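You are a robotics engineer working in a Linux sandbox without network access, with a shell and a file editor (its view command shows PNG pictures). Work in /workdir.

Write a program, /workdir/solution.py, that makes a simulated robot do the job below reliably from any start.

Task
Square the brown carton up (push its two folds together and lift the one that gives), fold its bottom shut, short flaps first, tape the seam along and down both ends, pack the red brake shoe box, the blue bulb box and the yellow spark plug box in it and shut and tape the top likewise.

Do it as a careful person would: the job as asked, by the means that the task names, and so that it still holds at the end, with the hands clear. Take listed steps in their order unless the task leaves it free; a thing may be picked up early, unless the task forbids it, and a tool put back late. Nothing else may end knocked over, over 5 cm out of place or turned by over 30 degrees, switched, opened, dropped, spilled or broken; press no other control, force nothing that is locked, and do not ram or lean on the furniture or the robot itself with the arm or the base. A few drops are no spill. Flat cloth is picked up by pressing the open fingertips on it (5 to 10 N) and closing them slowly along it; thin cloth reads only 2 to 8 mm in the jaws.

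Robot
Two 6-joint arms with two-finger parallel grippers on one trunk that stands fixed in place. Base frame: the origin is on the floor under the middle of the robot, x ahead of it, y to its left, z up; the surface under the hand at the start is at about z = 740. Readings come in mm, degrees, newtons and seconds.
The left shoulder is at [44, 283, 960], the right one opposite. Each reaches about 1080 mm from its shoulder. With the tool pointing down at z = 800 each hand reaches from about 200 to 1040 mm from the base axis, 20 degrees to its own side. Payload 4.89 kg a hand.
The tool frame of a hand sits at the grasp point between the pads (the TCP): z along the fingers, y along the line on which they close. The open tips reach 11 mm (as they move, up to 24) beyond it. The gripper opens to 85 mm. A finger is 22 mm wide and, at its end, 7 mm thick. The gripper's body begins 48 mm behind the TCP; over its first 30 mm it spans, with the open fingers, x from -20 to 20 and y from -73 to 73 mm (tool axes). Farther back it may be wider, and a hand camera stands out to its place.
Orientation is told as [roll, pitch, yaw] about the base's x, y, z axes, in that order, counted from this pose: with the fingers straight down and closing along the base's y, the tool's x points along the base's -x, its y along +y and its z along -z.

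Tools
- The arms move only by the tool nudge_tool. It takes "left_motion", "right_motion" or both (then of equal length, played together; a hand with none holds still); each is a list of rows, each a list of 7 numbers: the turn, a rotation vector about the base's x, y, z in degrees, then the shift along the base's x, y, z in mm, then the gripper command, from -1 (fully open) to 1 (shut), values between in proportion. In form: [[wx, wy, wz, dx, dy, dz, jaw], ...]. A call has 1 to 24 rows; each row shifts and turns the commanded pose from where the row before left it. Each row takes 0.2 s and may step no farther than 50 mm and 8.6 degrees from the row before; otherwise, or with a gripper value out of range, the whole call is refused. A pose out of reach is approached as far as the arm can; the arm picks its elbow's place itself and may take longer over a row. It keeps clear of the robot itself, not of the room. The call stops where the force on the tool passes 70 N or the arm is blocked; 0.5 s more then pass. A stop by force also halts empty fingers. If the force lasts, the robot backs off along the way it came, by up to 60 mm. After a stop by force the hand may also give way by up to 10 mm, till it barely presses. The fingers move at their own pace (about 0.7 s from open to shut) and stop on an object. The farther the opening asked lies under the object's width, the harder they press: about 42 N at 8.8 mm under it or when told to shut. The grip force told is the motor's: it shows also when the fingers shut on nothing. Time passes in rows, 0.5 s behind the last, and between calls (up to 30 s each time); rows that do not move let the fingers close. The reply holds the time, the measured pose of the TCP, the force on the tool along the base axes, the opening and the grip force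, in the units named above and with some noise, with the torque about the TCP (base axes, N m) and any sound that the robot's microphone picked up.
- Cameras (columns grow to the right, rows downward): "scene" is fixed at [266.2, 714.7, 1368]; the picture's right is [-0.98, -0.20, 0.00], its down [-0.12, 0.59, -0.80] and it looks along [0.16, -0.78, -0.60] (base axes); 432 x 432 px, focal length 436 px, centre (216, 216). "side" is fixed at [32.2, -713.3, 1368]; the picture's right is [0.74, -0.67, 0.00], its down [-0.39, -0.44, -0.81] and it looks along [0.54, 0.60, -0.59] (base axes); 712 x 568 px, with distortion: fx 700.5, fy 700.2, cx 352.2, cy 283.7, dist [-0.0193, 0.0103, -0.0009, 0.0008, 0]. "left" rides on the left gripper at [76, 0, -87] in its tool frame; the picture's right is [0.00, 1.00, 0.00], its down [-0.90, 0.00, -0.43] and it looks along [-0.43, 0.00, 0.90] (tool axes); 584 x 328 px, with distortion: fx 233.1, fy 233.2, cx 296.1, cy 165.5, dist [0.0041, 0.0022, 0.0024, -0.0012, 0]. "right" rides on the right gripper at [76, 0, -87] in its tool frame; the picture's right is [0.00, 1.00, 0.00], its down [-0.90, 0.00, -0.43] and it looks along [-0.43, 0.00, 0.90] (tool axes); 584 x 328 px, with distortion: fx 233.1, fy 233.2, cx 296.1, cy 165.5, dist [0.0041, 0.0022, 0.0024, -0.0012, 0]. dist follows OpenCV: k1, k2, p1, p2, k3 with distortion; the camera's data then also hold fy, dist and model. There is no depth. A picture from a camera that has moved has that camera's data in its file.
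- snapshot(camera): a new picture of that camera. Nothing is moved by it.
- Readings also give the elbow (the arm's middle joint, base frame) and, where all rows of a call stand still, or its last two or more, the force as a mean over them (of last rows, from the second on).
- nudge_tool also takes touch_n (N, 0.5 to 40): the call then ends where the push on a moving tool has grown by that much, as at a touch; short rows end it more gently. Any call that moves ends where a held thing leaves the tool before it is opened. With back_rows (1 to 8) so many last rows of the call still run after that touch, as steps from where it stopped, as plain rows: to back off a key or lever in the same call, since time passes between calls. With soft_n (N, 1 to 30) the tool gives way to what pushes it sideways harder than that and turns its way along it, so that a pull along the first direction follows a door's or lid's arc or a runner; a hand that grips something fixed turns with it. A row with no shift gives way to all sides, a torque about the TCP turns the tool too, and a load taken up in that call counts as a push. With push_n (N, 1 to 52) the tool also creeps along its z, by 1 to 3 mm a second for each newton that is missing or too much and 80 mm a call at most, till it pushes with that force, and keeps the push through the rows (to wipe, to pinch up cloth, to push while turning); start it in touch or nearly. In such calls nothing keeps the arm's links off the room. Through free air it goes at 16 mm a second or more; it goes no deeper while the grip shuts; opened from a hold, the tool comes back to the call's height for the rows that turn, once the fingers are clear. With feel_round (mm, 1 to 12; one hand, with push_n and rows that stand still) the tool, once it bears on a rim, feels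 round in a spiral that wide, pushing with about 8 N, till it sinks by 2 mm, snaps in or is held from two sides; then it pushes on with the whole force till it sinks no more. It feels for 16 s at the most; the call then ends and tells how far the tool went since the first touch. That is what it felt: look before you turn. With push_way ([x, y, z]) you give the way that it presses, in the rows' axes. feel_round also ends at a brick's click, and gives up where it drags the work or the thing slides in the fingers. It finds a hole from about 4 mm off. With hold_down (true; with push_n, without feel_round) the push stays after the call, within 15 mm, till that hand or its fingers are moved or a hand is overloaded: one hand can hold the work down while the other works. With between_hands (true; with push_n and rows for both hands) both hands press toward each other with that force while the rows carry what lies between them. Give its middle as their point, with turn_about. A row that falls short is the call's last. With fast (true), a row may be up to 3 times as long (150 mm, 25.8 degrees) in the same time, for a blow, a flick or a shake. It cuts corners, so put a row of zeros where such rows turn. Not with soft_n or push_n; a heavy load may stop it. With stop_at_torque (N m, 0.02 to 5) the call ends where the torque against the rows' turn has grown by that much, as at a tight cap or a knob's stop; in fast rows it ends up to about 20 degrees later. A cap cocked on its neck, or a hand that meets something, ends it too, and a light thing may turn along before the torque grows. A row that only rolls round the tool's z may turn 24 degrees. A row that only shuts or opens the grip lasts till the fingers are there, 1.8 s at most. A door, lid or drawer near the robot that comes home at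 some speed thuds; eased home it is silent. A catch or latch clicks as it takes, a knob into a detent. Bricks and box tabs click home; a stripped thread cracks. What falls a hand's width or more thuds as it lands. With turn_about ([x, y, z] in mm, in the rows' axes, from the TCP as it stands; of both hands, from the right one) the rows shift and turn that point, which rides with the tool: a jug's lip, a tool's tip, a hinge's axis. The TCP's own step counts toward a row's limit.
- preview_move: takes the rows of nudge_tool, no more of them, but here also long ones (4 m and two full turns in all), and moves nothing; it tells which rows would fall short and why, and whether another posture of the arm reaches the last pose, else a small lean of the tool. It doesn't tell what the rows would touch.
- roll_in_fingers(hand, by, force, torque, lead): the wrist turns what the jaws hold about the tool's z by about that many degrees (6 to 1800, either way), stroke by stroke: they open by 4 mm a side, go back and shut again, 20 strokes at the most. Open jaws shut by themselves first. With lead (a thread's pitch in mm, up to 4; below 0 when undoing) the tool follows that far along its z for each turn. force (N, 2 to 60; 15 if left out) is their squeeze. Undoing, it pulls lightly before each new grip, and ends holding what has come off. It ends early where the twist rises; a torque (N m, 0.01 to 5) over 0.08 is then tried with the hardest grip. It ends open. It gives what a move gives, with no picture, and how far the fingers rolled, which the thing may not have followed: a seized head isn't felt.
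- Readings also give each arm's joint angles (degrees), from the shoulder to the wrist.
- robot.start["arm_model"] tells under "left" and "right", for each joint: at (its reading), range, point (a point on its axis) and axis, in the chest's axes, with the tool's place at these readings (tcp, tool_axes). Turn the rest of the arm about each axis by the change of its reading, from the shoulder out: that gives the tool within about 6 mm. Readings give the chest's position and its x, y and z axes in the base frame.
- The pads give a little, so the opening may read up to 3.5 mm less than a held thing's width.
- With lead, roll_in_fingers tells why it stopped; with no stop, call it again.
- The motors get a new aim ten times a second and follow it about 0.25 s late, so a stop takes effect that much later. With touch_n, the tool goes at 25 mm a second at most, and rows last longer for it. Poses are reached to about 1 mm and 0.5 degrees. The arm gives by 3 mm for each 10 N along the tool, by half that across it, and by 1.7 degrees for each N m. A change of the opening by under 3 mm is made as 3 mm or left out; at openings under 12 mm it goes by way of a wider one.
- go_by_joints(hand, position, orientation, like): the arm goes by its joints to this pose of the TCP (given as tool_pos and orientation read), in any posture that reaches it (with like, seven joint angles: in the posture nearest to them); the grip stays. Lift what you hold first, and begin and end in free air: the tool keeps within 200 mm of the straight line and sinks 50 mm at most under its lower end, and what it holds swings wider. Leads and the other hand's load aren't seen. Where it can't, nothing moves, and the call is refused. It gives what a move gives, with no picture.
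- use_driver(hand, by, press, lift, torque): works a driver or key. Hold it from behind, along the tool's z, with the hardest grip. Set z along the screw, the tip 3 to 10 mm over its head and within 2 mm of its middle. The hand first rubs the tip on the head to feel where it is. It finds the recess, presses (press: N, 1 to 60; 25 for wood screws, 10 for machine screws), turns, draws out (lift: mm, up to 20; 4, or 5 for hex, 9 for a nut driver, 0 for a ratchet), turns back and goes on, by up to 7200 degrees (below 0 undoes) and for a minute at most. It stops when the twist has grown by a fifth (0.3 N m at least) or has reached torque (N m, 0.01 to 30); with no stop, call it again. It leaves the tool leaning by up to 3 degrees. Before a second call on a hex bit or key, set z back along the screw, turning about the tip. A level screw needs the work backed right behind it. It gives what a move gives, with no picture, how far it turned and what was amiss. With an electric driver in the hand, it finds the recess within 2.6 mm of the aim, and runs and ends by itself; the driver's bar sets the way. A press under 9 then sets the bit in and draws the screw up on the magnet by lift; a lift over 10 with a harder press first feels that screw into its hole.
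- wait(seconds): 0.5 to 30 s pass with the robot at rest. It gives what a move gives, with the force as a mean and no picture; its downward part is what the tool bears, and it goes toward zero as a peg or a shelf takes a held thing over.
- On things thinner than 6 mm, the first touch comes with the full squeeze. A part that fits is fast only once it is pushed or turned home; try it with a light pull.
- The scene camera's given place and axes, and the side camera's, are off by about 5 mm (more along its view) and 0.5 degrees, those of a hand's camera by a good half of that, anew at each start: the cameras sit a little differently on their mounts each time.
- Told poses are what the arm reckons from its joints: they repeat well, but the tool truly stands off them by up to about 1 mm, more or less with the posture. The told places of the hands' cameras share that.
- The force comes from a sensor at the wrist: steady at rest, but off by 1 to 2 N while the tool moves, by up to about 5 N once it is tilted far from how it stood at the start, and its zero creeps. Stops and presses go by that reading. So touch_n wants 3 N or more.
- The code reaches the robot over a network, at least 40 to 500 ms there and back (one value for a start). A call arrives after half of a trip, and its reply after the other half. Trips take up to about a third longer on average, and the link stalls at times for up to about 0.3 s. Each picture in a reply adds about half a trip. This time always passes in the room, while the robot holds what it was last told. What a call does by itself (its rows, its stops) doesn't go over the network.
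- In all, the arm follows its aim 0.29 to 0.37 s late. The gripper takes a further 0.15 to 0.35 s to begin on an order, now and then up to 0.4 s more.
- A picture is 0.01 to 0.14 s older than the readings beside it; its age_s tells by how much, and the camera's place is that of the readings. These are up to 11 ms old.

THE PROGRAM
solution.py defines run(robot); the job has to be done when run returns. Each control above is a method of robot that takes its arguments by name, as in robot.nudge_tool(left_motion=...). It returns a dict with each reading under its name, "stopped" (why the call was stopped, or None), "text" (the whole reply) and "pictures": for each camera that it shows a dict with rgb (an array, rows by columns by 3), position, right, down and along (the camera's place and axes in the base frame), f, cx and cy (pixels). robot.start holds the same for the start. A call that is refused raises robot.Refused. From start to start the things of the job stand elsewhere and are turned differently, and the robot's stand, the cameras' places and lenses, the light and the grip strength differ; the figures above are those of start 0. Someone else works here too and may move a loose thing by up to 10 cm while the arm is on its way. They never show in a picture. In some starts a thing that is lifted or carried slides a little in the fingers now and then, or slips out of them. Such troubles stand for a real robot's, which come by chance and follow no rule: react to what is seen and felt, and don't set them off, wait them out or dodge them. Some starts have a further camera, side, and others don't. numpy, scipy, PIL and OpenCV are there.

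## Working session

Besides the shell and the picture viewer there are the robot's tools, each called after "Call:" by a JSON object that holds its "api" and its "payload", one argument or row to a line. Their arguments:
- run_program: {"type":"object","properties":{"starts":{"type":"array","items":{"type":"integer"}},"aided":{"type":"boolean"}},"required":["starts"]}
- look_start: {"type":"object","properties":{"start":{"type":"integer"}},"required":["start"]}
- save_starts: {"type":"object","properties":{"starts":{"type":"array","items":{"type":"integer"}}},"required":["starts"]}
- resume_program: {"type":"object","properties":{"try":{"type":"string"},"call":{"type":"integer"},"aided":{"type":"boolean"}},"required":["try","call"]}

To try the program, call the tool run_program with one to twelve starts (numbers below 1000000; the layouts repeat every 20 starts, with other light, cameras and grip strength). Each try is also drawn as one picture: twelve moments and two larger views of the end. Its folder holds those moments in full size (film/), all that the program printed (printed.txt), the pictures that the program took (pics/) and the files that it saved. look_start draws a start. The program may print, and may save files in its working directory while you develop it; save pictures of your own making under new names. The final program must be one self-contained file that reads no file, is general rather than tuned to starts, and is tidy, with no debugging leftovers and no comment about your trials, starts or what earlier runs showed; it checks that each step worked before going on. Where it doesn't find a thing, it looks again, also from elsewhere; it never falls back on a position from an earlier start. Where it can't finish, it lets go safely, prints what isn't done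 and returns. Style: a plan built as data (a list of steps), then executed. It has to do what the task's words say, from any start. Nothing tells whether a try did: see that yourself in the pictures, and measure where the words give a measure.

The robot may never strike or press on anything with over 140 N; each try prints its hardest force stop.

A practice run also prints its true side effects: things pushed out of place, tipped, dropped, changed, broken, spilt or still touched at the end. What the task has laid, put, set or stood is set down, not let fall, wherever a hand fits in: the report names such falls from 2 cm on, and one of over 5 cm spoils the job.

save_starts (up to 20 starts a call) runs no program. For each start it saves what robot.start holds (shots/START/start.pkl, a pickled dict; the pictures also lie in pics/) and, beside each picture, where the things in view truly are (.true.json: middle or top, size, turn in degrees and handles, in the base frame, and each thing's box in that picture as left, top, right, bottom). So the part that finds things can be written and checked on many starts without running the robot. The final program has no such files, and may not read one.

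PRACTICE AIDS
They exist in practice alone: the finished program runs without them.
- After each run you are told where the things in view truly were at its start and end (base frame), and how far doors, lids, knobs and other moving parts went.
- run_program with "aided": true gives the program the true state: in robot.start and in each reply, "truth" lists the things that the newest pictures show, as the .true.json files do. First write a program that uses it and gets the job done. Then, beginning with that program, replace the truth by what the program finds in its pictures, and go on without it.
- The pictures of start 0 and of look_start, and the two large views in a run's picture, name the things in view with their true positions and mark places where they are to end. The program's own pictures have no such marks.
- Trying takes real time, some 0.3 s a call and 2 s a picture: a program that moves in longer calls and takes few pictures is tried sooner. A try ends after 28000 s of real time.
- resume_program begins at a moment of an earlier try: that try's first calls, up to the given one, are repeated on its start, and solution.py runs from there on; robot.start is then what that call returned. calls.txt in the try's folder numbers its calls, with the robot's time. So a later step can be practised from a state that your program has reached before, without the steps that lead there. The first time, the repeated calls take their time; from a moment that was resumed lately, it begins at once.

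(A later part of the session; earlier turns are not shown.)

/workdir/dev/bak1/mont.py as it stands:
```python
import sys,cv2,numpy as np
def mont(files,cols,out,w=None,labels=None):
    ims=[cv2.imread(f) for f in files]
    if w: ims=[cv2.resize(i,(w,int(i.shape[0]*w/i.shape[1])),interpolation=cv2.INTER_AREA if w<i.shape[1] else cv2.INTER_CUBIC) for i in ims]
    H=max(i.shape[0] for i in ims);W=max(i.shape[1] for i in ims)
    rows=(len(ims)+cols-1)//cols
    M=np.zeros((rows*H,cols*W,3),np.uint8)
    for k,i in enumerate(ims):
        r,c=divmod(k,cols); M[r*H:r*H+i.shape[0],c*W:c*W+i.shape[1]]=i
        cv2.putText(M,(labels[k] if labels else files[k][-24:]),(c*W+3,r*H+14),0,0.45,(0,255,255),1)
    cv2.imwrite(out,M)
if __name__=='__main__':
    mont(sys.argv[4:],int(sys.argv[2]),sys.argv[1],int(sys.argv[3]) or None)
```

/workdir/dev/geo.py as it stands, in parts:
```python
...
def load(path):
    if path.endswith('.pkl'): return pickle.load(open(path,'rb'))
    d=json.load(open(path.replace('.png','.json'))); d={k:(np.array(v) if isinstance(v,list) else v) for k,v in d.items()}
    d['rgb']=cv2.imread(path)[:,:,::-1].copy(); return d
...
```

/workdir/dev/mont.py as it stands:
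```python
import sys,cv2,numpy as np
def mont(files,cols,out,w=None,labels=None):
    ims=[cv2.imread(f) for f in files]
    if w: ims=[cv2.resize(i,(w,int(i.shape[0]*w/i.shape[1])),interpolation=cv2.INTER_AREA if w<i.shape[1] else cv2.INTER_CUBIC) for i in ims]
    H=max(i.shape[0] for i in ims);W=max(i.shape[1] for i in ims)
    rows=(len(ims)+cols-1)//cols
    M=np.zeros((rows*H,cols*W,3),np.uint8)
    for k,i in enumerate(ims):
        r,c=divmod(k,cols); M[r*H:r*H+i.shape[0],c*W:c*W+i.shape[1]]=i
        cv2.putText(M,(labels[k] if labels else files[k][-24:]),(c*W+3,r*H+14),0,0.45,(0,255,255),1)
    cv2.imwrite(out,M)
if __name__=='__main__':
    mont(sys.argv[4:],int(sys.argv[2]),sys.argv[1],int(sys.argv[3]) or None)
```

Call:
{"api": "run_program", "payload": {
  "starts": [20,22,24],
  "aided": true
}}

```text
start 20: the program ran to its end; ended at 390 s after 199 calls; force stops 3, the hardest at 82 N; side effects: parcel gun is still touched; picture: runs/046_start20/film.png
truly, at the start (base frame, mm): brown carton middle [386.0, -152.0, 742.0], turned -63.0 degrees; red brake shoe box middle [491.0, 324.0, 776.0], turned 26.0 degrees; brown carton inside top [347.0, -172.0, 828.0], turned -63.0 degrees; blue bulb box middle [524.0, 240.0, 780.0], turned 22.0 degrees; yellow spark plug box middle [556.0, 162.0, 771.0], turned 19.0 degrees; brown carton back top flap middle [547.0, -261.0, 752.0], turned to 0.0 degrees (shut 90.0, open 0.0); carton leaflet middle [819.0, -310.0, 873.0], turned -111.0 degrees; spares board middle [524.0, 240.0, 749.0], turned 22.0 degrees; brown carton back wall middle [464.0, -303.0, 752.0], turned to 178.0 degrees (shut 90.0, open 0.0); brown carton front top flap middle [470.0, -109.0, 742.0], turned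 to 0.0 degrees (shut 90.0, open 0.0); brown carton left top flap middle [450.0, -80.0, 749.0], turned to 0.0 degrees (shut 90.0, open 0.0); brown carton back bottom flap middle [380.0, -346.0, 752.0], turned to 0.0 degrees (shut 90.0, open 0.0); water tub middle [816.0, 300.0, 767.0], turned -90.0 degrees; brown carton left wall middle [370.0, -121.0, 749.0], turned to 2.0 degrees (shut 90.0, open 0.0); brown carton front bottom flap middle [303.0, -195.0, 742.0], turned to 0.0 degrees (shut 90.0, open 0.0); brown carton left bottom flap middle [290.0, -162.0, 749.0], turned to 0.0 degrees (shut 90.0, open 0.0)
truly, at the end (base frame, mm): brown carton middle [423.0, -520.0, 876.0], turned -168.0 degrees; red brake shoe box middle [491.0, 324.0, 776.0], turned 26.0 degrees; brown carton inside top [441.0, -605.0, 921.0], turned -168.0 degrees; blue bulb box middle [524.0, 240.0, 780.0], turned 22.0 degrees; yellow spark plug box middle [556.0, 162.0, 771.0], turned 19.0 degrees; brown carton front bottom flap middle [432.0, -563.0, 927.0], turned to 90.3 degrees (shut 90.0, open 0.0); brown carton back bottom flap middle [447.0, -649.0, 927.0], turned to 90.4 degrees (shut 90.0, open 0.0); brown carton left bottom flap middle [516.0, -588.0, 922.0], turned to 91.6 degrees (shut 90.0, open 0.0); red tape gun middle [502.0, -576.0, 958.0], turned -2.0 degrees; brown carton right bottom flap middle [362.0, -623.0, 921.0], turned to 92.9 degrees (shut 90.0, open 0.0); brown carton back wall middle [456.0, -691.0, 876.0], turned to 91.2 degrees (shut 90.0, open 0.0); brown carton left wall middle [558.0, -580.0, 876.0], turned to 88.8 degrees (shut 90.0, open 0.0); brown carton right wall middle [320.0, -631.0, 876.0], turned to 88.8 degrees (shut 90.0, open 0.0); brown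 carton front top flap middle [423.0, -520.0, 783.0], turned to -0.2 degrees (shut 90.0, open 0.0); brown carton left top flap middle [558.0, -580.0, 786.0], turned to 0.9 degrees (shut 90.0, open 0.0); brown carton right top flap middle [321.0, -631.0, 787.0], turned to 1.1 degrees (shut 90.0, open 0.0)
truly, parts that move: brown carton back top flap turns from 90 (shut) to 0 (open) degrees: 0 at the start, 0 to 4.1 on the way, 1.8 at the end; brown carton back wall turns from 90 (shut) to 0 (open) degrees: 178 at the start, 45 to 178 on the way, 91.2 at the end; brown carton front top flap turns from 90 (shut) to 0 (open) degrees: 0 at the start, -2.2 to 1.5 on the way, -0.2 at the end; brown carton left top flap turns from 90 (shut) to 0 (open) degrees: 0 at the start, 0 to 1.1 on the way, 0.9 at the end; brown carton back bottom flap turns from 90 (shut) to 0 (open) degrees: 0 at the start, 0 to 90.5 on the way, 90.4 at the end; brown carton left wall turns from 90 (shut) to 0 (open) degrees: 2 at the start, 2 to 135 on the way, 88.8 at the end; brown carton front bottom flap turns from 90 (shut) to 0 (open) degrees: 0 at the start, 0 to 90.5 on the way, 90.3 at the end; brown carton left bottom flap turns from 90 (shut) to 0 (open) degrees: 0 at the start, 0 to 149 on the way, 91.6 at the end
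[186 365s] TROUBLE tape (0,) a move was stopped: stopped in row 3 (right hand): the force on the tool passed its limit at 82 N (the readings are from after the stop); the
[193 382s] TROUBLE let_go () a move was stopped: stopped in row 5 (right hand): the force on the tool passed its limit at 77 N (the readings are from after the stop); the
[198 390s] TROUBLE let_go () a move was stopped: stopped in row 4 (right hand): the force on the tool passed its limit at 79 N (the readings are from after the stop); the
[199 390s] GAVE UP at 5

start 22: the program ran to its end; ended at 484 s after 216 calls; force stops 0; side effects: none; picture: runs/046_start22/film.png
truly, at the start (base frame, mm): brown carton middle [583.0, -195.0, 742.0], turned -66.0 degrees; red brake shoe box middle [582.0, 99.0, 776.0], turned 121.0 degrees; brown carton inside top [543.0, -213.0, 828.0], turned -66.0 degrees; blue bulb box middle [662.0, 141.0, 780.0], turned 118.0 degrees; yellow spark plug box middle [738.0, 180.0, 771.0], turned 114.0 degrees; brown carton back wall middle [654.0, -350.0, 752.0], turned to 178.0 degrees (shut 90.0, open 0.0); brown carton back bottom flap middle [568.0, -388.0, 752.0], turned to 0.0 degrees (shut 90.0, open 0.0); spares board middle [662.0, 141.0, 749.0], turned 118.0 degrees; brown carton front bottom flap middle [498.0, -234.0, 742.0], turned to 0.0 degrees (shut 90.0, open 0.0); brown carton left wall middle [569.0, -163.0, 749.0], turned to 2.0 degrees (shut 90.0, open 0.0); brown carton left bottom flap middle [487.0, -200.0, 749.0], turned to 0.0 degrees (shut 90.0, open 0.0); brown carton right bottom flap middle [586.0, -419.0, 745.0], turned to -0.0 degrees (shut 90.0, open 0.0); brown carton back top flap middle [739.0, -311.0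, 752.0], turned to 0.0 degrees (shut 90.0, open 0.0); brown carton front top flap middle [669.0, -156.0, 742.0], turned to 0.0 degrees (shut 90.0, open 0.0); brown carton left top flap middle [651.0, -126.0, 749.0], turned to 0.0 degrees (shut 90.0, open 0.0); red tape gun middle [667.0, -613.0, 769.0], turned 0.0 degrees
truly, at the end (base frame, mm): brown carton middle [610.0, -27.0, 876.0], turned -168.0 degrees; red brake shoe box middle [582.0, 99.0, 776.0], turned 121.0 degrees; brown carton inside top [629.0, -111.0, 921.0], turned -168.0 degrees; blue bulb box middle [662.0, 141.0, 780.0], turned 118.0 degrees; yellow spark plug box middle [738.0, 180.0, 771.0], turned 114.0 degrees; red tape gun middle [672.0, -611.0, 769.0], turned 0.0 degrees; yellow duster middle [859.0, -793.0, 762.0], its own corners [[918.0, -770.0, 745.0], [965.0, -834.0, 757.0], [809.0, -735.0, 783.0], [854.0, -703.0, 741.0]], 20% lying open; brown carton back wall middle [644.0, -197.0, 876.0], turned to 91.2 degrees (shut 90.0, open 0.0)
truly, parts that move: brown carton back wall turns from 90 (shut) to 0 (open) degrees: 178 at the start, 45 to 178 on the way, 91.2 at the end; brown carton back bottom flap turns from 90 (shut) to 0 (open) degrees: 0 at the start, 0 to 90.3 on the way, 52.8 at the end; brown carton front bottom flap turns from 90 (shut) to 0 (open) degrees: 0 at the start, 0 to 90.3 on the way, 44 at the end; brown carton left wall turns from 90 (shut) to 0 (open) degrees: 2 at the start, 2 to 135 on the way, 88.8 at the end; brown carton left bottom flap turns from 90 (shut) to 0 (open) degrees: 0 at the start, 0 to 148.2 on the way, 88.1 at the end; brown carton right bottom flap turns from 90 (shut) to 0 (open) degrees: -0 at the start, -0 to 148.1 on the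 way, 88.4 at the end; brown carton back top flap turns from 90 (shut) to 0 (open) degrees: 0 at the start, -0.6 to 1.6 on the way, 1.6 at the end; brown carton front top flap turns from 90 (shut) to 0 (open) degrees: 0 at the start, 0 to 5.6 on the way, 1 at the end
[135 332s] TROUBLE tape (0,) something was in the way
[200 450s] TROUBLE tape (0,) a pose is out of reach of the right hand
[211 471s] TROUBLE tape (0,) a pose is out of reach of the left hand
[214 480s] TROUBLE tape (0,) a pose is out of reach of the left hand
[216 484s] GAVE UP at 5

start 24: the program ran to its end; ended at 893 s after 438 calls; force stops 0; side effects: none; picture: runs/046_start24/film.png
truly, at the start (base frame, mm): brown carton middle [337.0, -189.0, 742.0], turned -77.0 degrees; red brake shoe box middle [474.0, 174.0, 776.0], turned -45.0 degrees; brown carton inside top [293.0, -199.0, 828.0], turned -77.0 degrees; blue bulb box middle [407.0, 115.0, 780.0], turned -49.0 degrees; yellow spark plug box middle [343.0, 58.0, 771.0], turned -52.0 degrees; carton leaflet middle [772.0, -300.0, 873.0], turned -108.0 degrees; brown carton right top flap middle [472.0, -367.0, 745.0], turned to -0.0 degrees (shut 90.0, open 0.0); brown carton back top flap middle [467.0, -332.0, 752.0], turned to 0.0 degrees (shut 90.0, open 0.0); spares board middle [407.0, 115.0, 749.0], turned -49.0 degrees; brown carton right wall middle [384.0, -388.0, 745.0], turned to 2.0 degrees (shut 90.0, open 0.0); water tub middle [766.0, 200.0, 767.0], turned -90.0 degrees; brown carton back wall middle [376.0, -354.0, 752.0], turned to 178.0 degrees (shut 90.0, open 0.0); brown carton left top flap middle [416.0, -134.0, 749.0], turned to 0.0 degrees (shut 90.0, open 0.0); red tape gun middle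 [430.0, -648.0, 769.0], turned -7.0 degrees; brown carton front top flap middle [428.0, -167.0, 742.0], turned to 0.0 degrees (shut 90.0, open 0.0); brown carton right bottom flap middle [297.0, -409.0, 745.0], turned to -0.0 degrees (shut 90.0, open 0.0)
truly, at the end (base frame, mm): brown carton middle [499.0, -239.0, 792.0], turned -126.0 degrees; red tape gun middle [435.0, -651.0, 769.0], turned -7.0 degrees; brown carton right top flap middle [380.0, -251.0, 839.0], turned to 90.0 degrees (shut 90.0, open 0.0); brown carton right wall middle [355.0, -287.0, 792.0], turned to 88.7 degrees (shut 90.0, open 0.0); brown carton front top flap middle [464.0, -213.0, 843.0], turned to 90.3 degrees (shut 90.0, open 0.0)
truly, parts that move: brown carton right top flap turns from 90 (shut) to 0 (open) degrees: -0 at the start, -0 to 118.5 on the way, 90 at the end; brown carton back top flap turns from 90 (shut) to 0 (open) degrees: 0 at the start, 0 to 90.3 on the way, 90.3 at the end; brown carton right wall turns from 90 (shut) to 0 (open) degrees: 2 at the start, 2 to 135 on the way, 88.7 at the end; brown carton back wall turns from 90 (shut) to 0 (open) degrees: 178 at the start, 45 to 178 on the way, 91.3 at the end; brown carton left top flap turns from 90 (shut) to 0 (open) degrees: 0 at the start, 0 to 118.4 on the way, 90 at the end; brown carton front top flap turns from 90 (shut) to 0 (open) degrees: 0 at the start, -1.1 to 90.3 on the way, 90.3 at the end; brown carton right bottom flap turns from 90 (shut) to 0 (open) degrees: -0 at the start, -0 to 148.3 on the way, 89.8 at the end; brown carton back bottom flap turns from 90 (shut) to 0 (open) degrees: 0 at the start, 0 to 90.3 on the way, 90 at the end
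[438 892s] all done
```

```bash
cd /workdir; for s in 20 22 24; do ls -l --time-style=full-iso runs/046_start$s | awk '{print $7,$9}' | sort | sed -n '2p;3p;$p'; done; nproc; cut -c1-230 runs/046_start20/log.txt
```

```text
00:00:00.000000000 calls.txt
00:00:00.000000000 film.png
15:44:59.799048840 film
00:00:00.000000000 calls.txt
00:00:00.000000000 film.png
15:45:48.483046653 film
00:00:00.000000000 calls.txt
00:00:00.000000000 film.png
16:02:17.295002247 film
2
[0 0s] == 0 look over the table
[18 40s]   fit carton (3,0,[0,0,0,0,0,0,0,0]) (385, -152, -63) q0.96 n114672 err [-0.8, -0.3] 0.4
[18 40s]   fit tape gun () (344, -572, -3) q0.83 n7602 err [-0.9, 1.7] 0.4
[18 40s]   fit red box (18.0,False) (489, 326, 27) q0.58 n2840 err [-2.4, 1.8] 1.0
[18 40s]   fit red box (18.0,True) (485, 318, 23) q0.56 n2565 err [-6.2, -6.0] -2.6
[18 40s]   fit red box (0,False) (491, 335, 25) q0.61 n2803 err [0.5, 11.1] -0.8
[18 40s]   fit red box (0,True) (487, 331, 24) q0.63 n2696 err [-3.7, 6.9] -1.7
[18 40s]   fit blue box (18.0,False) (522, 242, 20) q0.71 n2702 err [-2.1, 1.7] -2.0
[18 40s]   fit blue box (18.0,True) (522, 242, 21) q0.72 n2714 err [-2.4, 1.7] -1.4
[18 40s]   fit blue box (0,False) (526, 250, 19) q0.61 n2304 err [2.4, 9.8] -3.1
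[18 40s]   fit blue box (0,True) (527, 249, 18) q0.62 n2324 err [2.8, 9.5] -4.0
[18 40s]   fit yellow box (18.0,False) (554, 162, 19) q0.63 n2429 err [-2.0, 0.5] 0.1
[18 40s]   fit yellow box (18.0,True) (555, 162, 19) q0.65 n2449 err [-1.3, 0.4] -0.3
[18 40s]   fit yellow box (0,False) (653, -782, -174) q0.97 n2722 err [96.6, -943.7] -13.5
[18 40s]   fit yellow box (0,True) (652, -787, -168) q0.96 n2720 err [95.6, -948.7] -6.6
[18 40s]   fit leaflet () (821, -312, -20) q0.60 n108261 
[19 40s] s0 [386.0, -152.0, 742.0] -63.0 0  
[19 40s] == 1 square the carton up
[24 60s]   fit carton (3,0,[0,0,0,0,0,0,0,0]) (384, -154, -63) q0.65 n47607 err [-1.7, -2.1] 0.3
[28 68s]    OFF {'left': [14.1, 2.2], 'right': [15.6, 2.2]} {'left': [46.0, 29.0, 0.0, 118.0, 144.0, 91.0, -17.0], 'right': [-16.0, 22.0, 0.0, 131.0, 154.0, 92.0, -134.0]} None
[28 68s] squeeze [45.7, 45.7]
[38 100s] s1 [403.0, -146.0, 742.0] -63.0 0  bw91 lw89 rw89 bbf0 lbf0 rbf0 fbf0 btf0 ltf0 rtf0 ftf0
[38 100s] == 2 stand it bottom up
[38 100s] carry (407, -153, -63) -90 -> (407, -153, -63) -90.0 30.0 room [40.0]
[44 121s]   fit carton (90,-90,[0,0,0,0,0,0,0,0]) (404, -148, -61) q0.70 n85573 err [0.7, -0.5] 1.7
[47 127s] squeeze [22.8, 22.3]
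[53 136s]   fit carton (90,-180,[0,0,0,0,0,0,0,0]) (404, -154, -63) q0.73 n88831 err [-1.8, -2.0] 0.1
[53 136s]   fit carton (90,-90,[0,0,0,0,0,0,0,0]) (365, -175, -63) q0.66 n63928 err [-41.2, -22.2] 0.1
[53 136s] carry (404, -154, -63) -180.0 -> (450, -172, -132) 0.0 -30.0 room [66.1]
[57 143s]   fit carton (90,-180,[0,0,0,0,0,0,0,0]) (403, -155, -63) q0.70 n75097 err [-2.5, -3.0] 0.5
[60 149s] squeeze [24.2, 24.2]
[66 158s]   fit carton (90,-180,[0,0,0,0,0,0,0,0]) (450, -173, -132) q0.67 n72001 err [-3.0, 2.1] 0.7
[67 158s] s2 [389.0, -117.0, 876.0] -133.0 90  bw89 lw91 rw91 bbf0 lbf0 rbf0 fbf0 btf0 ltf0 rtf0 ftf0
[67 158s] == 3 fold the short bottom flaps
[71 164s]   fit carton (90,-180,[0,0,0,0,0,0,0,0]) (453, -176, -131) q0.79 n65438 err [-0.3, -0.7] 1.9
[80 187s]   fit carton (90,-180,[88,88,0,0,0,0,0,0]) (451, -175, -131) q0.83 n94114 err [-1.6, -0.2] 1.2
[80 187s]   fit carton (90,-180,[0,88,0,0,0,0,0,0]) (453, -174, 49) q0.77 n91621 err [-0.1, 0.6] 1.4
[80 187s]   fit carton (90,-180,[88,0,0,0,0,0,0,0]) (452, -175, -131) q0.77 n91698 err [-0.7, 0.5] 1.1
[81 187s] s3 [388.0, -118.0, 876.0] -132.0 90  bw89 lw91 rw91 bbf0 lbf89 rbf89 fbf0 btf0 ltf0 rtf0 ftf0
[81 187s] == 4 fold the long bottom flaps
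[87 200s]   fit carton (90,-180,[88,88,0,0,0,0,0,0]) (453, -177, -132) q0.81 n72378 err [-0.3, -1.8] -0.1
[97 223s]   fit carton (90,-180,[88,88,53,53,0,0,0,0]) (453, -176, -132) q0.91 n66869 err [-0.9, -1.0] 0.0
[97 223s]   fit carton (90,-180,[88,88,0,53,0,0,0,0]) (450, -177, -132) q0.77 n64588 err [-3.1, -2.5] -0.3
[97 223s]   fit carton (90,-180,[88,88,53,0,0,0,0,0]) (451, -177, 48) q0.77 n64597 err [-2.6, -2.0] -0.3
[98 223s] s4 [388.0, -118.0, 876.0] -132.0 90  bw89 lw91 rw91 bbf52 lbf89 rbf89 fbf52 btf0 ltf0 ftf1
[98 223s] == 5 tape the bottom
[101 228s]   fit carton (90,-180,[88,88,53,53,0,0,0,0]) (451, -175, -132) q0.93 n59751 err [-2.6, -0.2] 0.5
[108 243s] held [-0.4, -0.8, -2.1]
[111 245s]   fit carton (90,-180,[90,90,90,90,0,0,0,0]) (448, -170, 53) q0.91 n124414 err [0.5, -0.1] -0.7
[115 249s]   fit carton (90,-180,[90,90,90,90,0,0,0,0]) (448, -170, -127) q0.90 n125017 err [0.3, -0.3] -0.7
[118 256s]   fit tape gun () (343, -574, -3) q0.77 n10546 err [-1.6, -0.2] 0.4
[122 263s] gun in hand [0.0, 0.0] [3.8, -40.0] true [-0.2, -0.7, -0.2] w 21.8
[124 266s] gun in hand [-6.8, 41.0] [3.8, -40.0] true [-5.9, -3.3, -1.0] w 21.8
[128 274s] gun in hand [-7.1, 44.0] [3.8, -40.0] true [-6.3, -3.6, -0.4] w 21.8
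[132 282s]   touch right 12.6 [4.4, 2.9, -4.6] stopped in row 9 (right hand): the force on the tool changed
[142 294s] rolled [-132.0, 0.0, -39.0] [-131.0, 0.0, -4.0] 0
[146 302s]   touch right 8.4 [4.7, 2.9, -3.4] stopped in row 10 (right hand): the force on the tool change
[170 341s]    OFF {'left': [38.2, 0.4]} {'left': [34.0, 30.0, 0.0, 88.0, 118.0, 75.0, -93.0]} None
[170 341s] held [-1.0, 0.2, -38.2]
[172 345s] rolled [-104.0, -3.0, 1.0] [124.0, 0.0, -11.0] 0
[176 353s]   touch right 28.9 [6.8, 5.4, 0.7] stopped in row 4 (right hand): the force on the tool changed
[186 365s]    OFF {'right': [0.0, 0.0]} {'right': [-47.0, 4.0, 0.0, 126.0, 55.0, 73.0, -68.0]} stopped in row 3 (right hand): the force on the tool passed its limit at 82 N (the readings are from after the stop); the commanded pos
[186 365s] TROUBLE tape (0,) a move was stopped: stopped in row 3 (right hand): the force on the tool passed its limit at 82 N (the readings are from after the stop); the commanded pose is now the measured one
[187 365s] t186 [282.0, -346.0, 876.0] -147.0 90  bw91 lw89 bbf90 lbf90 rbf90 fbf86 btf4 ltf1 rtf1 ftf-2
[189 371s]   touch left 0.0 [-1.0, -0.5, 0.2] 
[190 375s]   touch right 0.0 [4.8, 3.1, -4.2] 
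[193 382s]    OFF {'right': [0.0, 0.0]} {'right': [-57.0, -16.0, 0.0, 144.0, 146.0, 65.0, -50.0]} stopped in row 5 (right hand): the force on the tool passed its limit at 77 N (the readings are from after the stop); the commanded 
[193 382s] TROUBLE let_go () a move was stopped: stopped in row 5 (right hand): the force on the tool passed its limit at 77 N (the readings are from after the stop); the commanded pose is now the measured one
[194 382s] t193 [422.0, -521.0, 876.0] -168.0 90  bw91 lw89 rw89 bbf90 lbf90 rbf90 fbf90 btf2 ltf1 ftf-1
[196 385s]   touch left 0.0 [-0.3, -0.2, -0.3] 
[197 388s]   touch right 0.0 [-1.2, 1.3, -4.2] 
[198 390s]    OFF {'right': [0.0, 0.0]} {'right': [-58.0, -16.0, 0.0, 144.0, 148.0, 63.0, -50.0]} stopped in row 4 (right hand): the force on the tool passed its limit at 79 N (the readings are from after the stop); the commanded 
[198 390s] TROUBLE let_go () a move was stopped: stopped in row 4 (right hand): the force on the tool passed its limit at 79 N (the readings are from after the stop); the commanded pose is now the measured one
[199 390s] t198 [423.0, -520.0, 876.0] -168.0 90  bw91 lw89 rw89 bbf90 lbf92 rbf93 fbf90 btf2 ltf1 ftf0
[199 390s] GAVE UP at 5
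```

```bash
cd /workdir; grep -v "box (" runs/046_start22/log.txt | cut -c1-200 | sed -n '1,200p' | grep -v "fit carton (90,-180,\[\(0,88\|88,0\|88,88,0,53\|88,88,53,0\)"; python3 dev/mont.py /tmp/m.png 3 584 runs/046_start20/c12[248]r.png $(ls runs/046_start24/c1[23]?r.png | head -3)
```

```text
[0 0s] == 0 look over the table
[20 45s]   fit carton (3,0,[0,0,0,0,0,0,0,0]) (582, -195, -65) q0.92 n130806 err [-0.6, -0.3] 1.0
[20 45s]   fit tape gun () (573, -630, 0) q0.80 n9381 err [-1.3, 0.6] 0.4
[20 45s]   fit leaflet () (1085, -161, -6) q0.67 n35996 
[21 45s] s0 [583.0, -195.0, 742.0] -66.0 0  
[21 45s] == 1 square the carton up
[25 63s]   fit carton (3,0,[0,0,0,0,0,0,0,0]) (580, -197, -66) q0.65 n48539 err [-2.8, -2.0] -0.2
[29 73s]    OFF {'left': [13.9, 2.3], 'right': [15.9, 1.9]} {'left': [36.0, 43.0, 0.0, 89.0, 130.0, 91.0, -30.0], 'right': [-16.0, 38.0, 0.0, 100.0, 139.0, 92.0, -130.0]} None
[29 73s] squeeze [45.2, 42.2]
[41 108s] s1 [583.0, -257.0, 742.0] -73.0 0  bw90 lw90 rw90 bbf0 lbf0 rbf0 fbf0 btf0 ltf0 rtf0 ftf1
[41 108s] == 2 stand it bottom up
[41 108s] carry (574, -266, -77) -90 -> (574, -266, -77) -90.0 45.0 room [54.9]
[46 149s]   fit carton (90,-90,[0,0,0,0,0,0,0,0]) (581, -256, -74) q0.69 n79225 err [-2.2, 0.1] -1.2
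[50 154s]   fit carton (90,-90,[0,0,0,0,0,0,0,0]) (581, -254, 105) q0.68 n78140 err [-1.8, 2.0] -2.0
[53 162s] squeeze [22.1, 22.7]
[59 171s]   fit carton (90,-180,[0,0,0,0,0,0,0,0]) (572, -268, -76) q0.71 n81686 err [-2.3, -2.1] 0.5
[59 171s]   fit carton (90,-90,[0,0,0,0,0,0,0,0]) (529, -275, -76) q0.65 n62512 err [-45.7, -9.7] 1.1
[59 171s] carry (572, -268, -76) -180.0 -> (557, -108, -154) 0.0 15.0 room [53.7]
[63 181s]   fit carton (90,-180,[0,0,0,0,0,0,0,0]) (568, -266, -75) q0.69 n68930 err [-6.4, -0.1] 2.5
[66 188s] squeeze [21.8, 22.3]
[72 199s]   fit carton (90,-180,[0,0,0,0,0,0,0,0]) (555, -110, -159) q0.74 n73475 err [-4.9, 1.3] -3.1
[72 199s] carry (555, -110, -159) -180.0 -> (557, -108, -154) 0.0 15.0 room [53.7]
[76 206s]   fit carton (90,-180,[0,0,0,0,0,0,0,0]) (557, -110, -157) q0.73 n73014 err [-3.0, 1.5] -0.8
[79 213s] squeeze [20.0, 20.4]
[85 223s]   fit carton (90,-180,[0,0,0,0,0,0,0,0]) (552, -107, 25) q0.74 n73526 err [-6.1, 1.9] -1.7
[86 223s] s2 [520.0, -31.0, 876.0] -153.0 90  bw91 lw89 rw89 bbf0 lbf0 rbf0 fbf0 ltf0 rtf0 ftf1
[86 223s] == 3 fold the short bottom flaps
[91 232s]   fit carton (90,-180,[0,0,0,0,0,0,0,0]) (556, -107, 27) q0.80 n65119 err [-2.6, 2.2] 0.2
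[100 258s]   fit carton (90,-180,[88,88,0,0,0,0,0,0]) (555, -110, -153) q0.84 n92746 err [-2.5, -0.2] 0.2
[101 258s] s3 [518.0, -33.0, 876.0] -153.0 90  bw90 lw90 rw90 bbf0 lbf89 rbf89 fbf0 btf0 ltf0 rtf0 ftf1
[101 258s] == 4 fold the long bottom flaps
[106 270s]   fit carton (90,-180,[88,88,0,0,0,0,0,0]) (552, -113, -153) q0.81 n71541 err [nan, nan] 0.2
[116 294s]   fit carton (90,-180,[88,88,53,53,0,0,0,0]) (553, -112, -153) q0.92 n66626 err [-4.2, -2.1] 0.0
[117 294s] s4 [518.0, -32.0, 876.0] -153.0 90  bw90 lw90 rw90 bbf53 lbf89 rbf89 fbf52 btf0 ltf0 rtf0 ftf1
[117 294s] == 5 tape the bottom
[120 301s]   fit carton (90,-180,[88,88,53,53,0,0,0,0]) (554, -110, 28) q0.94 n59450 err [-3.4, -0.4] 0.8
[127 316s] held [-0.6, 0.0, -2.4]
[130 318s]   fit carton (90,-180,[90,90,90,90,0,0,0,0]) (554, -107, -151) q0.91 n126326 err [-1.8, 0.4] -0.2
[133 327s]   fit tape gun () (574, -629, 0) q0.81 n10978 err [-0.1, 1.8] 0.1
[135 332s]   reach F {'right': [-0.4, 0.8, -0.4]} stopped in row 9 (right hand): the force on the tool changed by as much as was asked; the commanded pose now lies on the row's line, as far along as t
[135 332s] TROUBLE tape (0,) something was in the way
[136 332s] t135 [516.0, -30.0, 876.0] -151.0 90  bw92 lw88 bbf90 lbf90 rbf90 fbf90 btf1 ltf0 ftf1
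[139 338s]   touch left 0.0 [1.7, -0.1, 4.8] 
[141 348s]   touch right 0.0 [0.0, 0.9, -1.0] 
[141 348s] carry (554, -107, -151) -180.0 -> (557, -108, -154) 0.0 15.0 room [42.0]
[150 363s]   fit carton (90,-180,[90,90,90,90,0,0,0,0]) (563, -111, -149) q0.79 n66608 err [-3.8, 2.9] 0.3
[154 368s]   fit carton (90,-180,[90,90,90,90,0,0,0,0]) (563, -111, -149) q0.76 n65349 err [-4.5, 2.7] 0.4
[157 375s] squeeze [21.0, 22.6]
[163 384s]   fit carton (90,-180,[90,90,90,90,0,0,0,0]) (556, -110, -156) q0.77 n65682 err [-4.3, 1.9] -1.4
[167 391s]   fit carton (90,-180,[90,90,90,90,0,0,0,0]) (515, -124, -170) q0.64 n58572 err [-44.8, -11.7] -14.8
[170 395s]   fit carton (90,-180,[90,90,90,90,0,0,0,0]) (504, -141, -180) q0.58 n52455 err [-55.6, -28.6] -24.6
[173 398s]   fit carton (90,-180,[90,90,90,90,0,0,0,0]) (507, -152, 175) q0.58 n48463 err [-53.5, -40.1] -29.8
[176 401s]   fit carton (90,-180,[90,90,90,90,0,0,0,0]) (506, -153, 175) q0.59 n48594 err [-53.6, -40.9] -30.1
[183 416s] held [-0.9, 0.8, -3.7]
[189 427s]   fit carton (90,-180,[90,90,90,90,0,0,0,0]) (630, -112, 11) q0.90 n37883 err [3.2, 0.0] -0.6
[192 432s]   fit carton (90,-180,[90,90,90,90,0,0,0,0]) (627, -111, -167) q0.86 n45100 err [-0.0, 0.7] 0.5
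[194 438s]   fit tape gun () (576, -628, 0) q0.81 n10889 err [0.3, 1.0] 0.9
[198 446s] gun in hand [0.0, 0.0] [2.0, 1.0] true [-0.1, -1.9, 0.8] w 22.0
[200 450s] gun in hand [-0.5, 0.0] [2.0, 1.0] true [-1.0, -2.4, 0.6] w 22.0
[200 450s] TROUBLE tape (0,) a pose is out of reach of the right hand
[201 450s] t200 [610.0, -27.0, 876.0] -168.0 90  bw91 btf2
[204 460s]   touch right 0.0 [0.1, 0.4, -4.9] 
[206 462s] gun in hand [-0.5, 0.0] [2.0, 1.0] true [-0.6, -2.2, 1.1] w 22.0
[208 467s]   touch right 12.9 [0.2, -0.1, -2.1] stopped in row 9 (right hand): the force on the tool changed
[211 471s]   fit tape gun () (579, -627, 0) q0.81 n10717 err [0.3, 1.4] 0.0
[211 471s] carry (627, -111, -167) -180.0 -> (557, -108, -154) 0.0 45.0 room [-68.4]
[211 471s] TROUBLE tape (0,) a pose is out of reach of the left hand
[212 471s] t211 [610.0, -27.0, 876.0] -168.0 90  bw91 btf2
[214 480s]   touch right 0.0 [-0.3, 0.6, -0.5] 
[214 480s] carry (627, -111, -167) -180.0 -> (557, -108, -154) 0.0 45.0 room [-68.4]
[214 480s] TROUBLE tape (0,) a pose is out of reach of the left hand
[215 480s] t214 [610.0, -27.0, 876.0] -168.0 90  bw91
[216 484s] GAVE UP at 5
```

View /tmp/m.png

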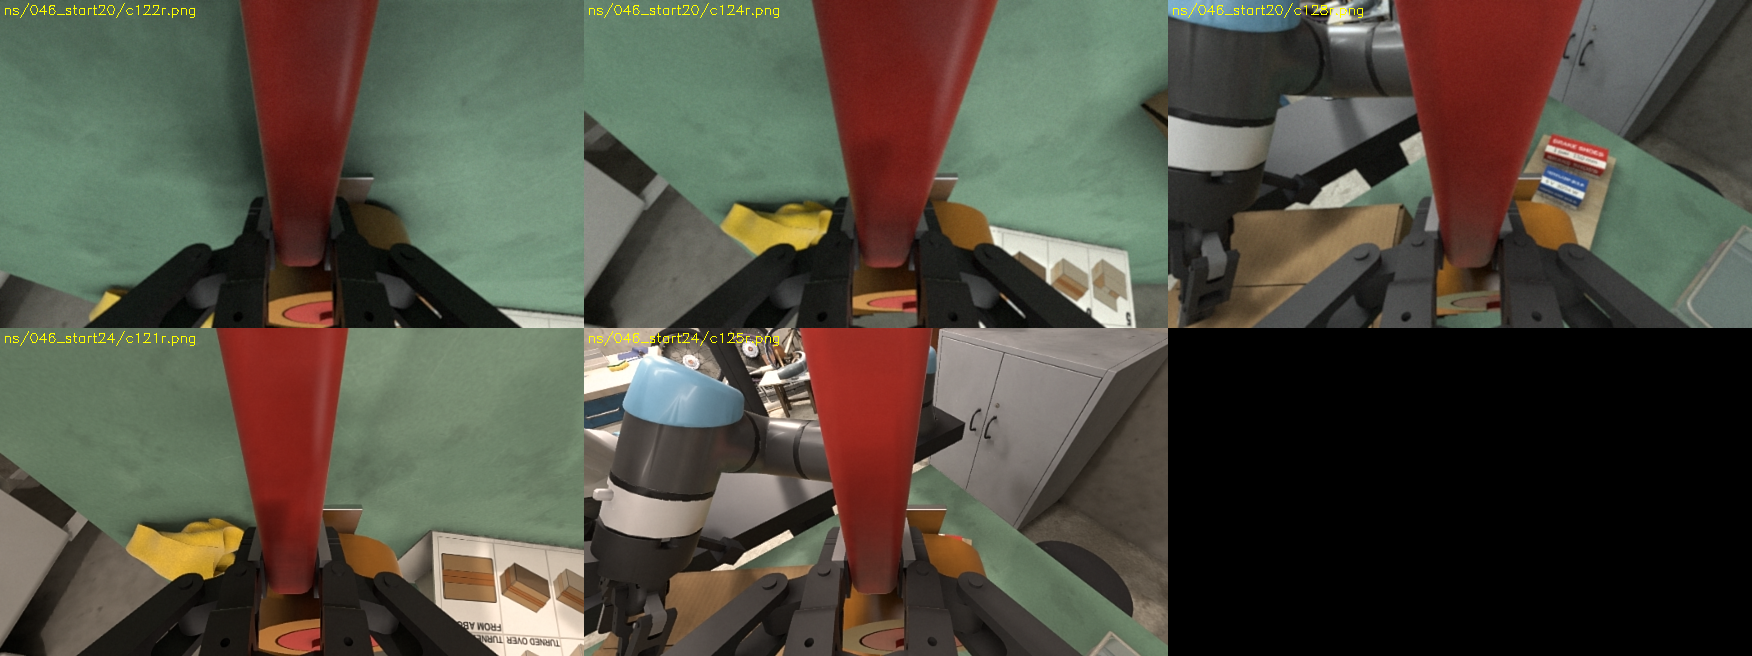

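```bash
cd /workdir; cut -c1-170 runs/046_start24/log.txt | grep -v "(0,True\|(0,False\|18.0,True" | sed 's/fit carton //; s/stopped in row.*//; s/0,0,0,0\]/]/' | awk 'NR>8'; for s in 20 22 24; do python3 -c "
import json,glob
print($s,max(json.load(open(f))['read']['right_finger_force'] for f in glob.glob('runs/046_start$s/c*r.json')))"; done; head -30 runs/046_start24/calls.txt
```

```text
[19 41s] == 1 square the carton up
[23 59s]   (3,0,[0,0,0,0,]) (336, -189, -76) q0.67 n50957 err [-1.4, 0.1] 0.5
[27 68s]    OFF {'left': [13.5, 2.1], 'right': [16.3, 2.2]} {'left': [49.0, 30.0, 0.0, 116.0, 144.0, 91.0, -27.0], 'right': [-31.0, 12.0, 0.0, 148.0, 162.0, 92.0, -135.0]
[27 68s] squeeze [42.7, 47.6]
[38 102s] s1 [440.0, -305.0, 742.0] -92.0 0  bw90 lw90 rw90 bbf0 lbf0 rbf0 fbf0 btf0 ltf0 rtf0
[38 102s] == 2 stand it bottom up
[38 102s] carry (443, -312, -93) -90 -> (443, -312, -93) -90.0 15.0 room [41.3]
[43 119s]   (90,-90,[0,0,0,0,]) (440, -305, -91) q0.66 n83427 err [0.3, 0.3] 1.4
[46 127s] squeeze [22.2, 22.3]
[52 137s]   (90,-180,[0,0,0,0,]) (439, -311, -91) q0.69 n87040 err [-4.6, 0.5] 3.5
[52 137s]   (90,-90,[0,0,0,0,]) (486, -313, -92) q0.69 n62993 err [42.4, -1.1] 2.4
[52 137s] carry (439, -311, -91) -180.0 -> (426, -187, -126) 0.0 -15.0 room [43.6]
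[56 146s]   (90,-180,[0,0,0,0,]) (441, -312, -95) q0.71 n68219 err [-2.1, -0.2] -0.7
[60 150s]   (90,-180,[0,0,0,0,]) (441, -309, -94) q0.70 n68361 err [-2.3, 2.3] 0.5
[63 157s] squeeze [24.3, 25.0]
[69 167s]   (90,-180,[0,0,0,0,]) (427, -186, -126) q0.72 n70463 err [-2.1, 1.6] 0.5
[70 167s] s2 [358.0, -137.0, 876.0] -126.0 90  bw89 lw91 rw91 bbf0 lbf0 rbf0 fbf0 btf1 ltf0 rtf0 ftf0
[70 167s] == 3 fold the short bottom flaps
[75 177s]   (90,-180,[0,0,0,0,]) (429, -188, -125) q0.81 n66061 err [-0.4, -0.2] 0.7
[84 202s]   (90,-180,[88,88,0,0,]) (429, -188, 55) q0.86 n94771 err [1.0, 0.7] 1.4
[84 202s]   (90,-180,[0,88,0,0,]) (430, -188, 56) q0.79 n91871 err [1.5, 0.9] 1.7
[84 202s]   (90,-180,[88,0,0,0,]) (430, -187, -125) q0.79 n91895 err [1.6, 1.2] 1.5
[85 202s] s3 [358.0, -138.0, 876.0] -126.0 90  bw90 lw90 rw90 bbf0 lbf89 rbf89 fbf0 btf1 ltf0 rtf0 ftf0
[85 202s] == 4 fold the long bottom flaps
[89 212s]   (90,-180,[88,88,0,0,]) (429, -188, -126) q0.81 n71845 err [0.8, 0.8] -0.1
[99 236s]   (90,-180,[88,88,53,53,]) (429, -187, 54) q0.92 n67050 err [0.3, 0.4] -0.1
[99 236s]   (90,-180,[88,88,0,53,]) (427, -186, -126) q0.78 n65253 err [-1.3, 1.8] -0.1
[99 236s]   (90,-180,[88,88,53,0,]) (428, -185, 54) q0.78 n65243 err [-0.5, 2.4] 0.0
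[100 236s] s4 [358.0, -137.0, 876.0] -126.0 90  bw90 lw90 rw90 bbf52 lbf89 rbf89 fbf52 btf0 ltf0 rtf0 ftf1
[100 236s] == 5 tape the bottom
[103 242s]   (90,-180,[88,88,53,53,]) (427, -186, -126) q0.94 n61092 err [-1.5, 1.3] 0.1
[110 258s] held [0.4, 0.1, -3.1]
[113 260s]   (90,-180,[90,90,90,90,]) (423, -184, -123) q0.90 n125519 err [-0.5, 0.5] -0.7
[115 266s]   fit tape gun () (333, -655, -7) q0.79 n10615 err [-2.2, -0.7] 0.3
[119 274s] gun in hand [0.0, 0.0] [3.8, 3.0] true [-0.0, -2.6, 0.4] w 22.1
[121 277s] gun in hand [0.1, 0.0] [3.8, 3.0] true [-0.2, -2.5, 0.7] w 22.1
[125 285s] gun in hand [-0.8, 0.0] [3.8, 3.0] true [0.2, -2.3, 0.1] w 22.1
[129 293s]   touch right 10.0 [-0.4, 0.0, -5.9] 
[138 305s] rolled [-133.0, 1.0, -39.0] [-132.0, 1.0, -4.0] 3
[142 313s]   touch right 15.4 [-1.3, -0.8, -5.2] 
[161 348s] held [0.3, 0.5, -2.6]
[163 351s] rolled [-99.0, 0.0, 17.0] [119.0, -1.0, 16.0] 12
[167 361s]   touch right 16.2 [-2.1, -1.6, -6.3] 
[174 370s] rolled [138.0, -1.0, -25.0] [137.0, -0.0, -59.0] 3
[175 375s] heard snap
[181 386s] gun in hand [-1.5, 0.0] [3.8, 3.0] true [-0.9, -3.3, -0.0] w 22.1
[183 391s]   touch right 12.1 [-0.3, 0.0, -4.1] 
[186 394s]   fit tape gun () (336, -657, -7) q0.78 n10385 err [-2.3, -0.2] 0.4
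[191 402s]   (90,-180,[90,90,90,90,]) (424, -185, -122) q0.93 n47764 err [-1.1, 0.5] 0.2
[191 402s]   (90,-180,[90,90,53,53,]) (424, -185, -121) q0.88 n47001 err [-0.5, 0.7] 0.6
[191 402s] tape seen [1.0, 1.0, 1.0]
[192 402s] s5 [353.0, -136.0, 876.0] -122.0 90  bw92 lw88 rw88 bbf90 lbf90 rbf90 fbf90 btf2 ltf0 rtf0 ftf0
[192 402s] == 6 stand it upright
[192 402s] carry (424, -185, -122) -180.0 -> (443, -312, -93) 90 -60.0 room [33.4]
[197 415s]   (90,-180,[90,90,90,90,]) (422, -182, -122) q0.79 n66328 err [-2.8, 3.1] 0.4
[200 422s] squeeze [23.3, 23.1]
[206 431s]   (90,-90,[90,90,90,90,]) (444, -312, -92) q0.81 n68788 err [2.7, 0.2] 0.9
[206 431s]   (90,-180,[90,90,90,90,]) (488, -310, 93) q0.77 n67290 err [46.7, 2.5] 5.6
[206 431s] carry (444, -312, -92) -90.0 -> (443, -312, -93) 90.0 -60.0 room [17.2]
[212 445s]   (90,-90,[90,90,90,90,]) (440, -310, -94) q0.63 n52231 err [-0.5, 2.2] -0.9
[215 452s] squeeze [23.7, 22.3]
[221 461s]   (90,0,[90,90,90,90,]) (445, -311, -93) q0.60 n49583 err [2.5, 1.4] 0.8
[221 461s]   (90,-90,[90,90,90,90,]) (410, -309, -93) q0.56 n48984 err [-32.8, 3.6] 0.8
[221 461s] carry (445, -311, -93) 0.0 -> (426, -187, -126) 0.0 -30.0 room [23.3]
[227 473s]   (90,0,[90,90,90,90,]) (441, -314, -94) q0.62 n52005 err [-1.0, -1.1] 0.3
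[230 479s] squeeze [23.4, 22.8]
[236 489s]   (90,0,[90,90,90,90,]) (425, -186, -126) q0.61 n50688 err [-3.1, 2.3] 1.2
[237 489s] s6 [499.0, -238.0, 792.0] -127.0 90  bw92 lw88 rw88 bbf90 lbf90 rbf90 fbf90 btf1 ltf0 rtf0 ftf0
[237 489s] == 7 pack the red brake shoe box
[239 494s]   fit red box (18.0,False) (474, 175, -45) q0.87 n8186 err [0.1, 1.0] -0.1
[243 501s] box in hand [-0.6, -0.4, 0.2] [26773.97, 0.85] [26725.43, 0.85] w 55.9 ('true', [0.6, -0.7, -0.1], 0)
[245 504s] box in hand [0.6, -0.0, 1.1] [26566.4, 0.85] [26350.55, 0.83] w 55.9 ('true', [0.8, 0.5, -0.2], 0)
[249 509s]   (90,0,[90,90,90,90,]) (429, -189, 53) q0.57 n66246 err [1.0, -0.9] 0.3
[250 509s] box in hand [-0.7, 0.0, -0.5] [27032.75, 0.85] [26937.28, 0.85] w 55.9 ('true', [1.2, -0.3, 0.5], 0)
[253 525s]   touch left 9.1 [-0.3, 0.4, -2.6] 
[256 530s]   fit red box (7.0,False) (469, -153, -70) q0.73 n3215 err [-0.3, 1.5] 0.6
[257 530s] s7 [499.0, -238.0, 792.0] -127.0 90  bw92 lw88 rw88 bbf90 lbf90 rbf90 fbf90 btf1 ltf0 rtf0 ftf0
[257 530s] == 8 pack the blue bulb box
[261 537s]   fit blue box (18.0,False) (406, 116, -49) q0.85 n4547 err [-0.9, 0.5] 0.3
[265 544s] box in hand [0.7, -0.6, 1.9] [13936.19, 0.84] [13662.21, 0.79] w 44.7 ('true', [1.1, 0.3, -0.7], 0)
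[267 548s] box in hand [2.1, -0.4, 2.3] [14062.27, 0.85] [13835.99, 0.8] w 44.7 ('true', [1.5, -0.3, -1.1], 0)
[271 553s]   (90,0,[90,90,90,90,]) (427, -185, 55) q0.64 n69410 err [-0.9, 2.8] 1.7
[272 553s] box in hand [1.4, -1.7, 3.6] [13277.21, 0.82] [13011.41, 0.74] w 44.7 ('true', [2.8, 0.4, -5.0], 4)
[275 568s]   touch left 17.0 [1.0, -0.2, 0.4] 
[278 572s]   fit blue box (7.0,False) (414, -243, 2) q0.80 n1942 err [1.8, 1.3] 0.8
[279 572s] s8 [499.0, -238.0, 792.0] -127.0 90  bw92 lw88 rw88 bbf90 lbf90 rbf90 fbf90 btf1 ltf0 rtf0 ftf0
[279 572s] == 9 pack the yellow spark plug box
[283 580s]   fit yellow box (18.0,False) (344, 59, -52) q0.83 n2588 err [0.7, 1.2] 0.1
[287 586s] box in hand [-1.3, -0.7, -0.3] [7092.92, 0.81] [7046.65, 0.79] w 28.1 ('true', [-0.0, -0.2, 0.4], 0)
[289 589s] box in hand [-1.6, 0.1, -1.6] [6968.8, 0.78] [6932.65, 0.78] w 28.1 ('true', [0.1, 0.2, -0.7], 0)
[294 598s]   (90,0,[90,90,90,90,]) (427, -186, -126) q0.69 n84180 err [-0.7, 2.0] 0.5
[295 598s] box in hand [-2.2, -2.4, -0.0] [7134.46, 0.82] [6983.96, 0.78] w 28.1 ('true', [0.1, -0.1, -0.9], 2)
[298 613s]   touch left 11.4 [0.1, -0.8, 0.1] 
[301 619s]   fit yellow box (7.0,False) (400, -163, 96) q0.67 n1032 err [-1.5, 2.3] -0.2
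[302 619s] s9 [499.0, -238.0, 792.0] -127.0 90  bw92 lw88 rw88 bbf90 lbf90 rbf90 fbf90 btf1 ltf0 rtf0 ftf0
[302 619s] == 10 fold the short top flaps
[308 632s]   (90,0,[90,90,90,90,]) (428, -187, -125) q0.76 n57475 err [-0.2, 1.0] 1.7
[317 656s]   (90,0,[90,90,90,90,71,71,0,0]) (427, -187, -126) q0.80 n70175 err [-0.6, 1.2] 1.3
[317 656s]   (90,0,[90,90,90,90,0,71,0,0]) (427, -187, 54) q0.72 n67813 err [-0.8, 1.3] 1.2
[317 656s]   (90,0,[90,90,90,90,71,0,0,0]) (428, -187, -125) q0.72 n67759 err [-0.3, 0.8] 1.8
[318 656s] s10 [499.0, -238.0, 792.0] -127.0 90  bw92 lw88 rw88 bbf90 lbf90 rbf90 fbf90 btf1 ltf70 rtf70 ftf0
[318 656s] == 11 fold the long top flaps
[322 668s]   (90,0,[90,90,90,90,71,71,0,0]) (428, -188, -127) q0.78 n64353 err [0.2, 0.5] -0.1
[340 713s]   (90,0,[90,90,90,90,71,71,53,53]) (428, -187, -127) q0.87 n58799 err [0.0, 0.8] -0.6
[340 713s]   (90,0,[90,90,90,90,71,71,0,53]) (428, -187, 53) q0.71 n55161 err [0.1, 0.8] -0.6
[340 713s]   (90,0,[90,90,90,90,71,71,53,0]) (428, -188, -126) q0.71 n55157 err [0.3, -0.1] -0.3
[341 713s] s11 [498.0, -238.0, 792.0] -126.0 90  bw91 lw89 rw89 bbf90 lbf90 fbf90 btf52 ltf88 rtf88 ftf52
[341 713s] == 12 tape the top
[345 720s]   (90,0,[90,90,90,90,71,71,53,53]) (428, -184, -126) q0.85 n53127 err [0.5, 4.4] 0.1
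[352 735s] held [-0.1, 0.6, -5.0]
[355 737s]   (90,0,[90,90,90,90,90,90,90,90]) (429, -188, -127) q0.92 n130602 err [1.6, 0.3] -1.3
[357 744s]   fit tape gun () (337, -656, -7) q0.78 n10459 err [-1.8, -0.3] 0.3
[361 751s] gun in hand [0.0, 0.0] [4.2, 5.0] true [-0.0, -1.3, 1.0] w 22.1
[363 754s] gun in hand [0.2, 0.0] [4.2, 5.0] true [-0.1, -1.6, 1.5] w 22.1
[367 763s] gun in hand [-0.9, 0.0] [4.2, 5.0] true [0.2, -1.2, 0.7] w 22.1
[371 771s]   touch right 9.5 [-0.5, 0.5, -5.9] 
[380 783s] rolled [-131.0, -0.0, -39.0] [-131.0, -0.0, -4.0] 4
[384 791s]   touch right 11.7 [-0.9, -0.9, -6.0] 
[404 827s] held [0.2, 0.7, -5.1]
[406 830s] rolled [-102.0, -0.0, 13.0] [117.0, -0.0, 13.0] 12
[410 840s]   touch right 17.1 [-1.5, -0.7, -6.7] 
[417 849s] rolled [139.0, -1.0, -24.0] [138.0, -1.0, -59.0] 4
[418 853s] heard snap
[424 864s] gun in hand [-2.0, 0.0] [4.2, 5.0] true [-2.2, -3.1, 1.0] w 22.1
[426 870s]   touch right 13.0 [-0.4, 0.5, -2.5] 
[429 873s]   fit tape gun () (337, -658, -7) q0.79 n10409 err [-3.7, -1.1] 0.3
[434 882s]   (90,0,[90,90,90,90,90,90,90,90]) (427, -187, 54) q0.92 n41706 err [-0.0, 1.0] 0.2
[434 882s]   (90,0,[90,90,90,90,90,90,53,53]) (427, -188, -126) q0.84 n40288 err [-0.2, 0.9] 0.0
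[434 882s] tape seen [1.0, 1.0, 1.0]
[435 882s] s12 [499.0, -239.0, 792.0] -126.0 90  bw91 lw89 rw89 bbf90 lbf90 fbf90 btf90 ltf90 rtf90 ftf90
[435 882s] == 13 take the hands away
[438 892s] s13 [499.0, -239.0, 792.0] -126.0 90  rw89 rtf90 ftf90
[438 892s] all done
20 22.0
22 36.0
24 35.4
1 2.3 s nudge_tool
2 5.0 s nudge_tool
3 5.4 s snapshot
4 6.0 s snapshot
5 10.1 s nudge_tool
6 14.3 s nudge_tool
7 14.8 s snapshot
8 15.4 s snapshot
9 21.4 s nudge_tool
10 24.0 s nudge_tool
11 29.8 s nudge_tool
12 32.0 s nudge_tool
13 32.3 s snapshot
14 32.9 s snapshot
15 36.9 s nudge_tool
16 40.7 s nudge_tool
17 41.1 s snapshot
18 41.6 s snapshot
19 48.0 s snapshot
20 54.2 s nudge_tool
21 58.6 s nudge_tool
22 59.0 s snapshot
23 59.6 s snapshot
24 61.3 s nudge_tool
25 63.6 s nudge_tool
26 65.0 s wait
27 67.6 s nudge_tool
28 73.4 s nudge_tool
29 79.2 s nudge_tool
30 81.2 s nudge_tool
```

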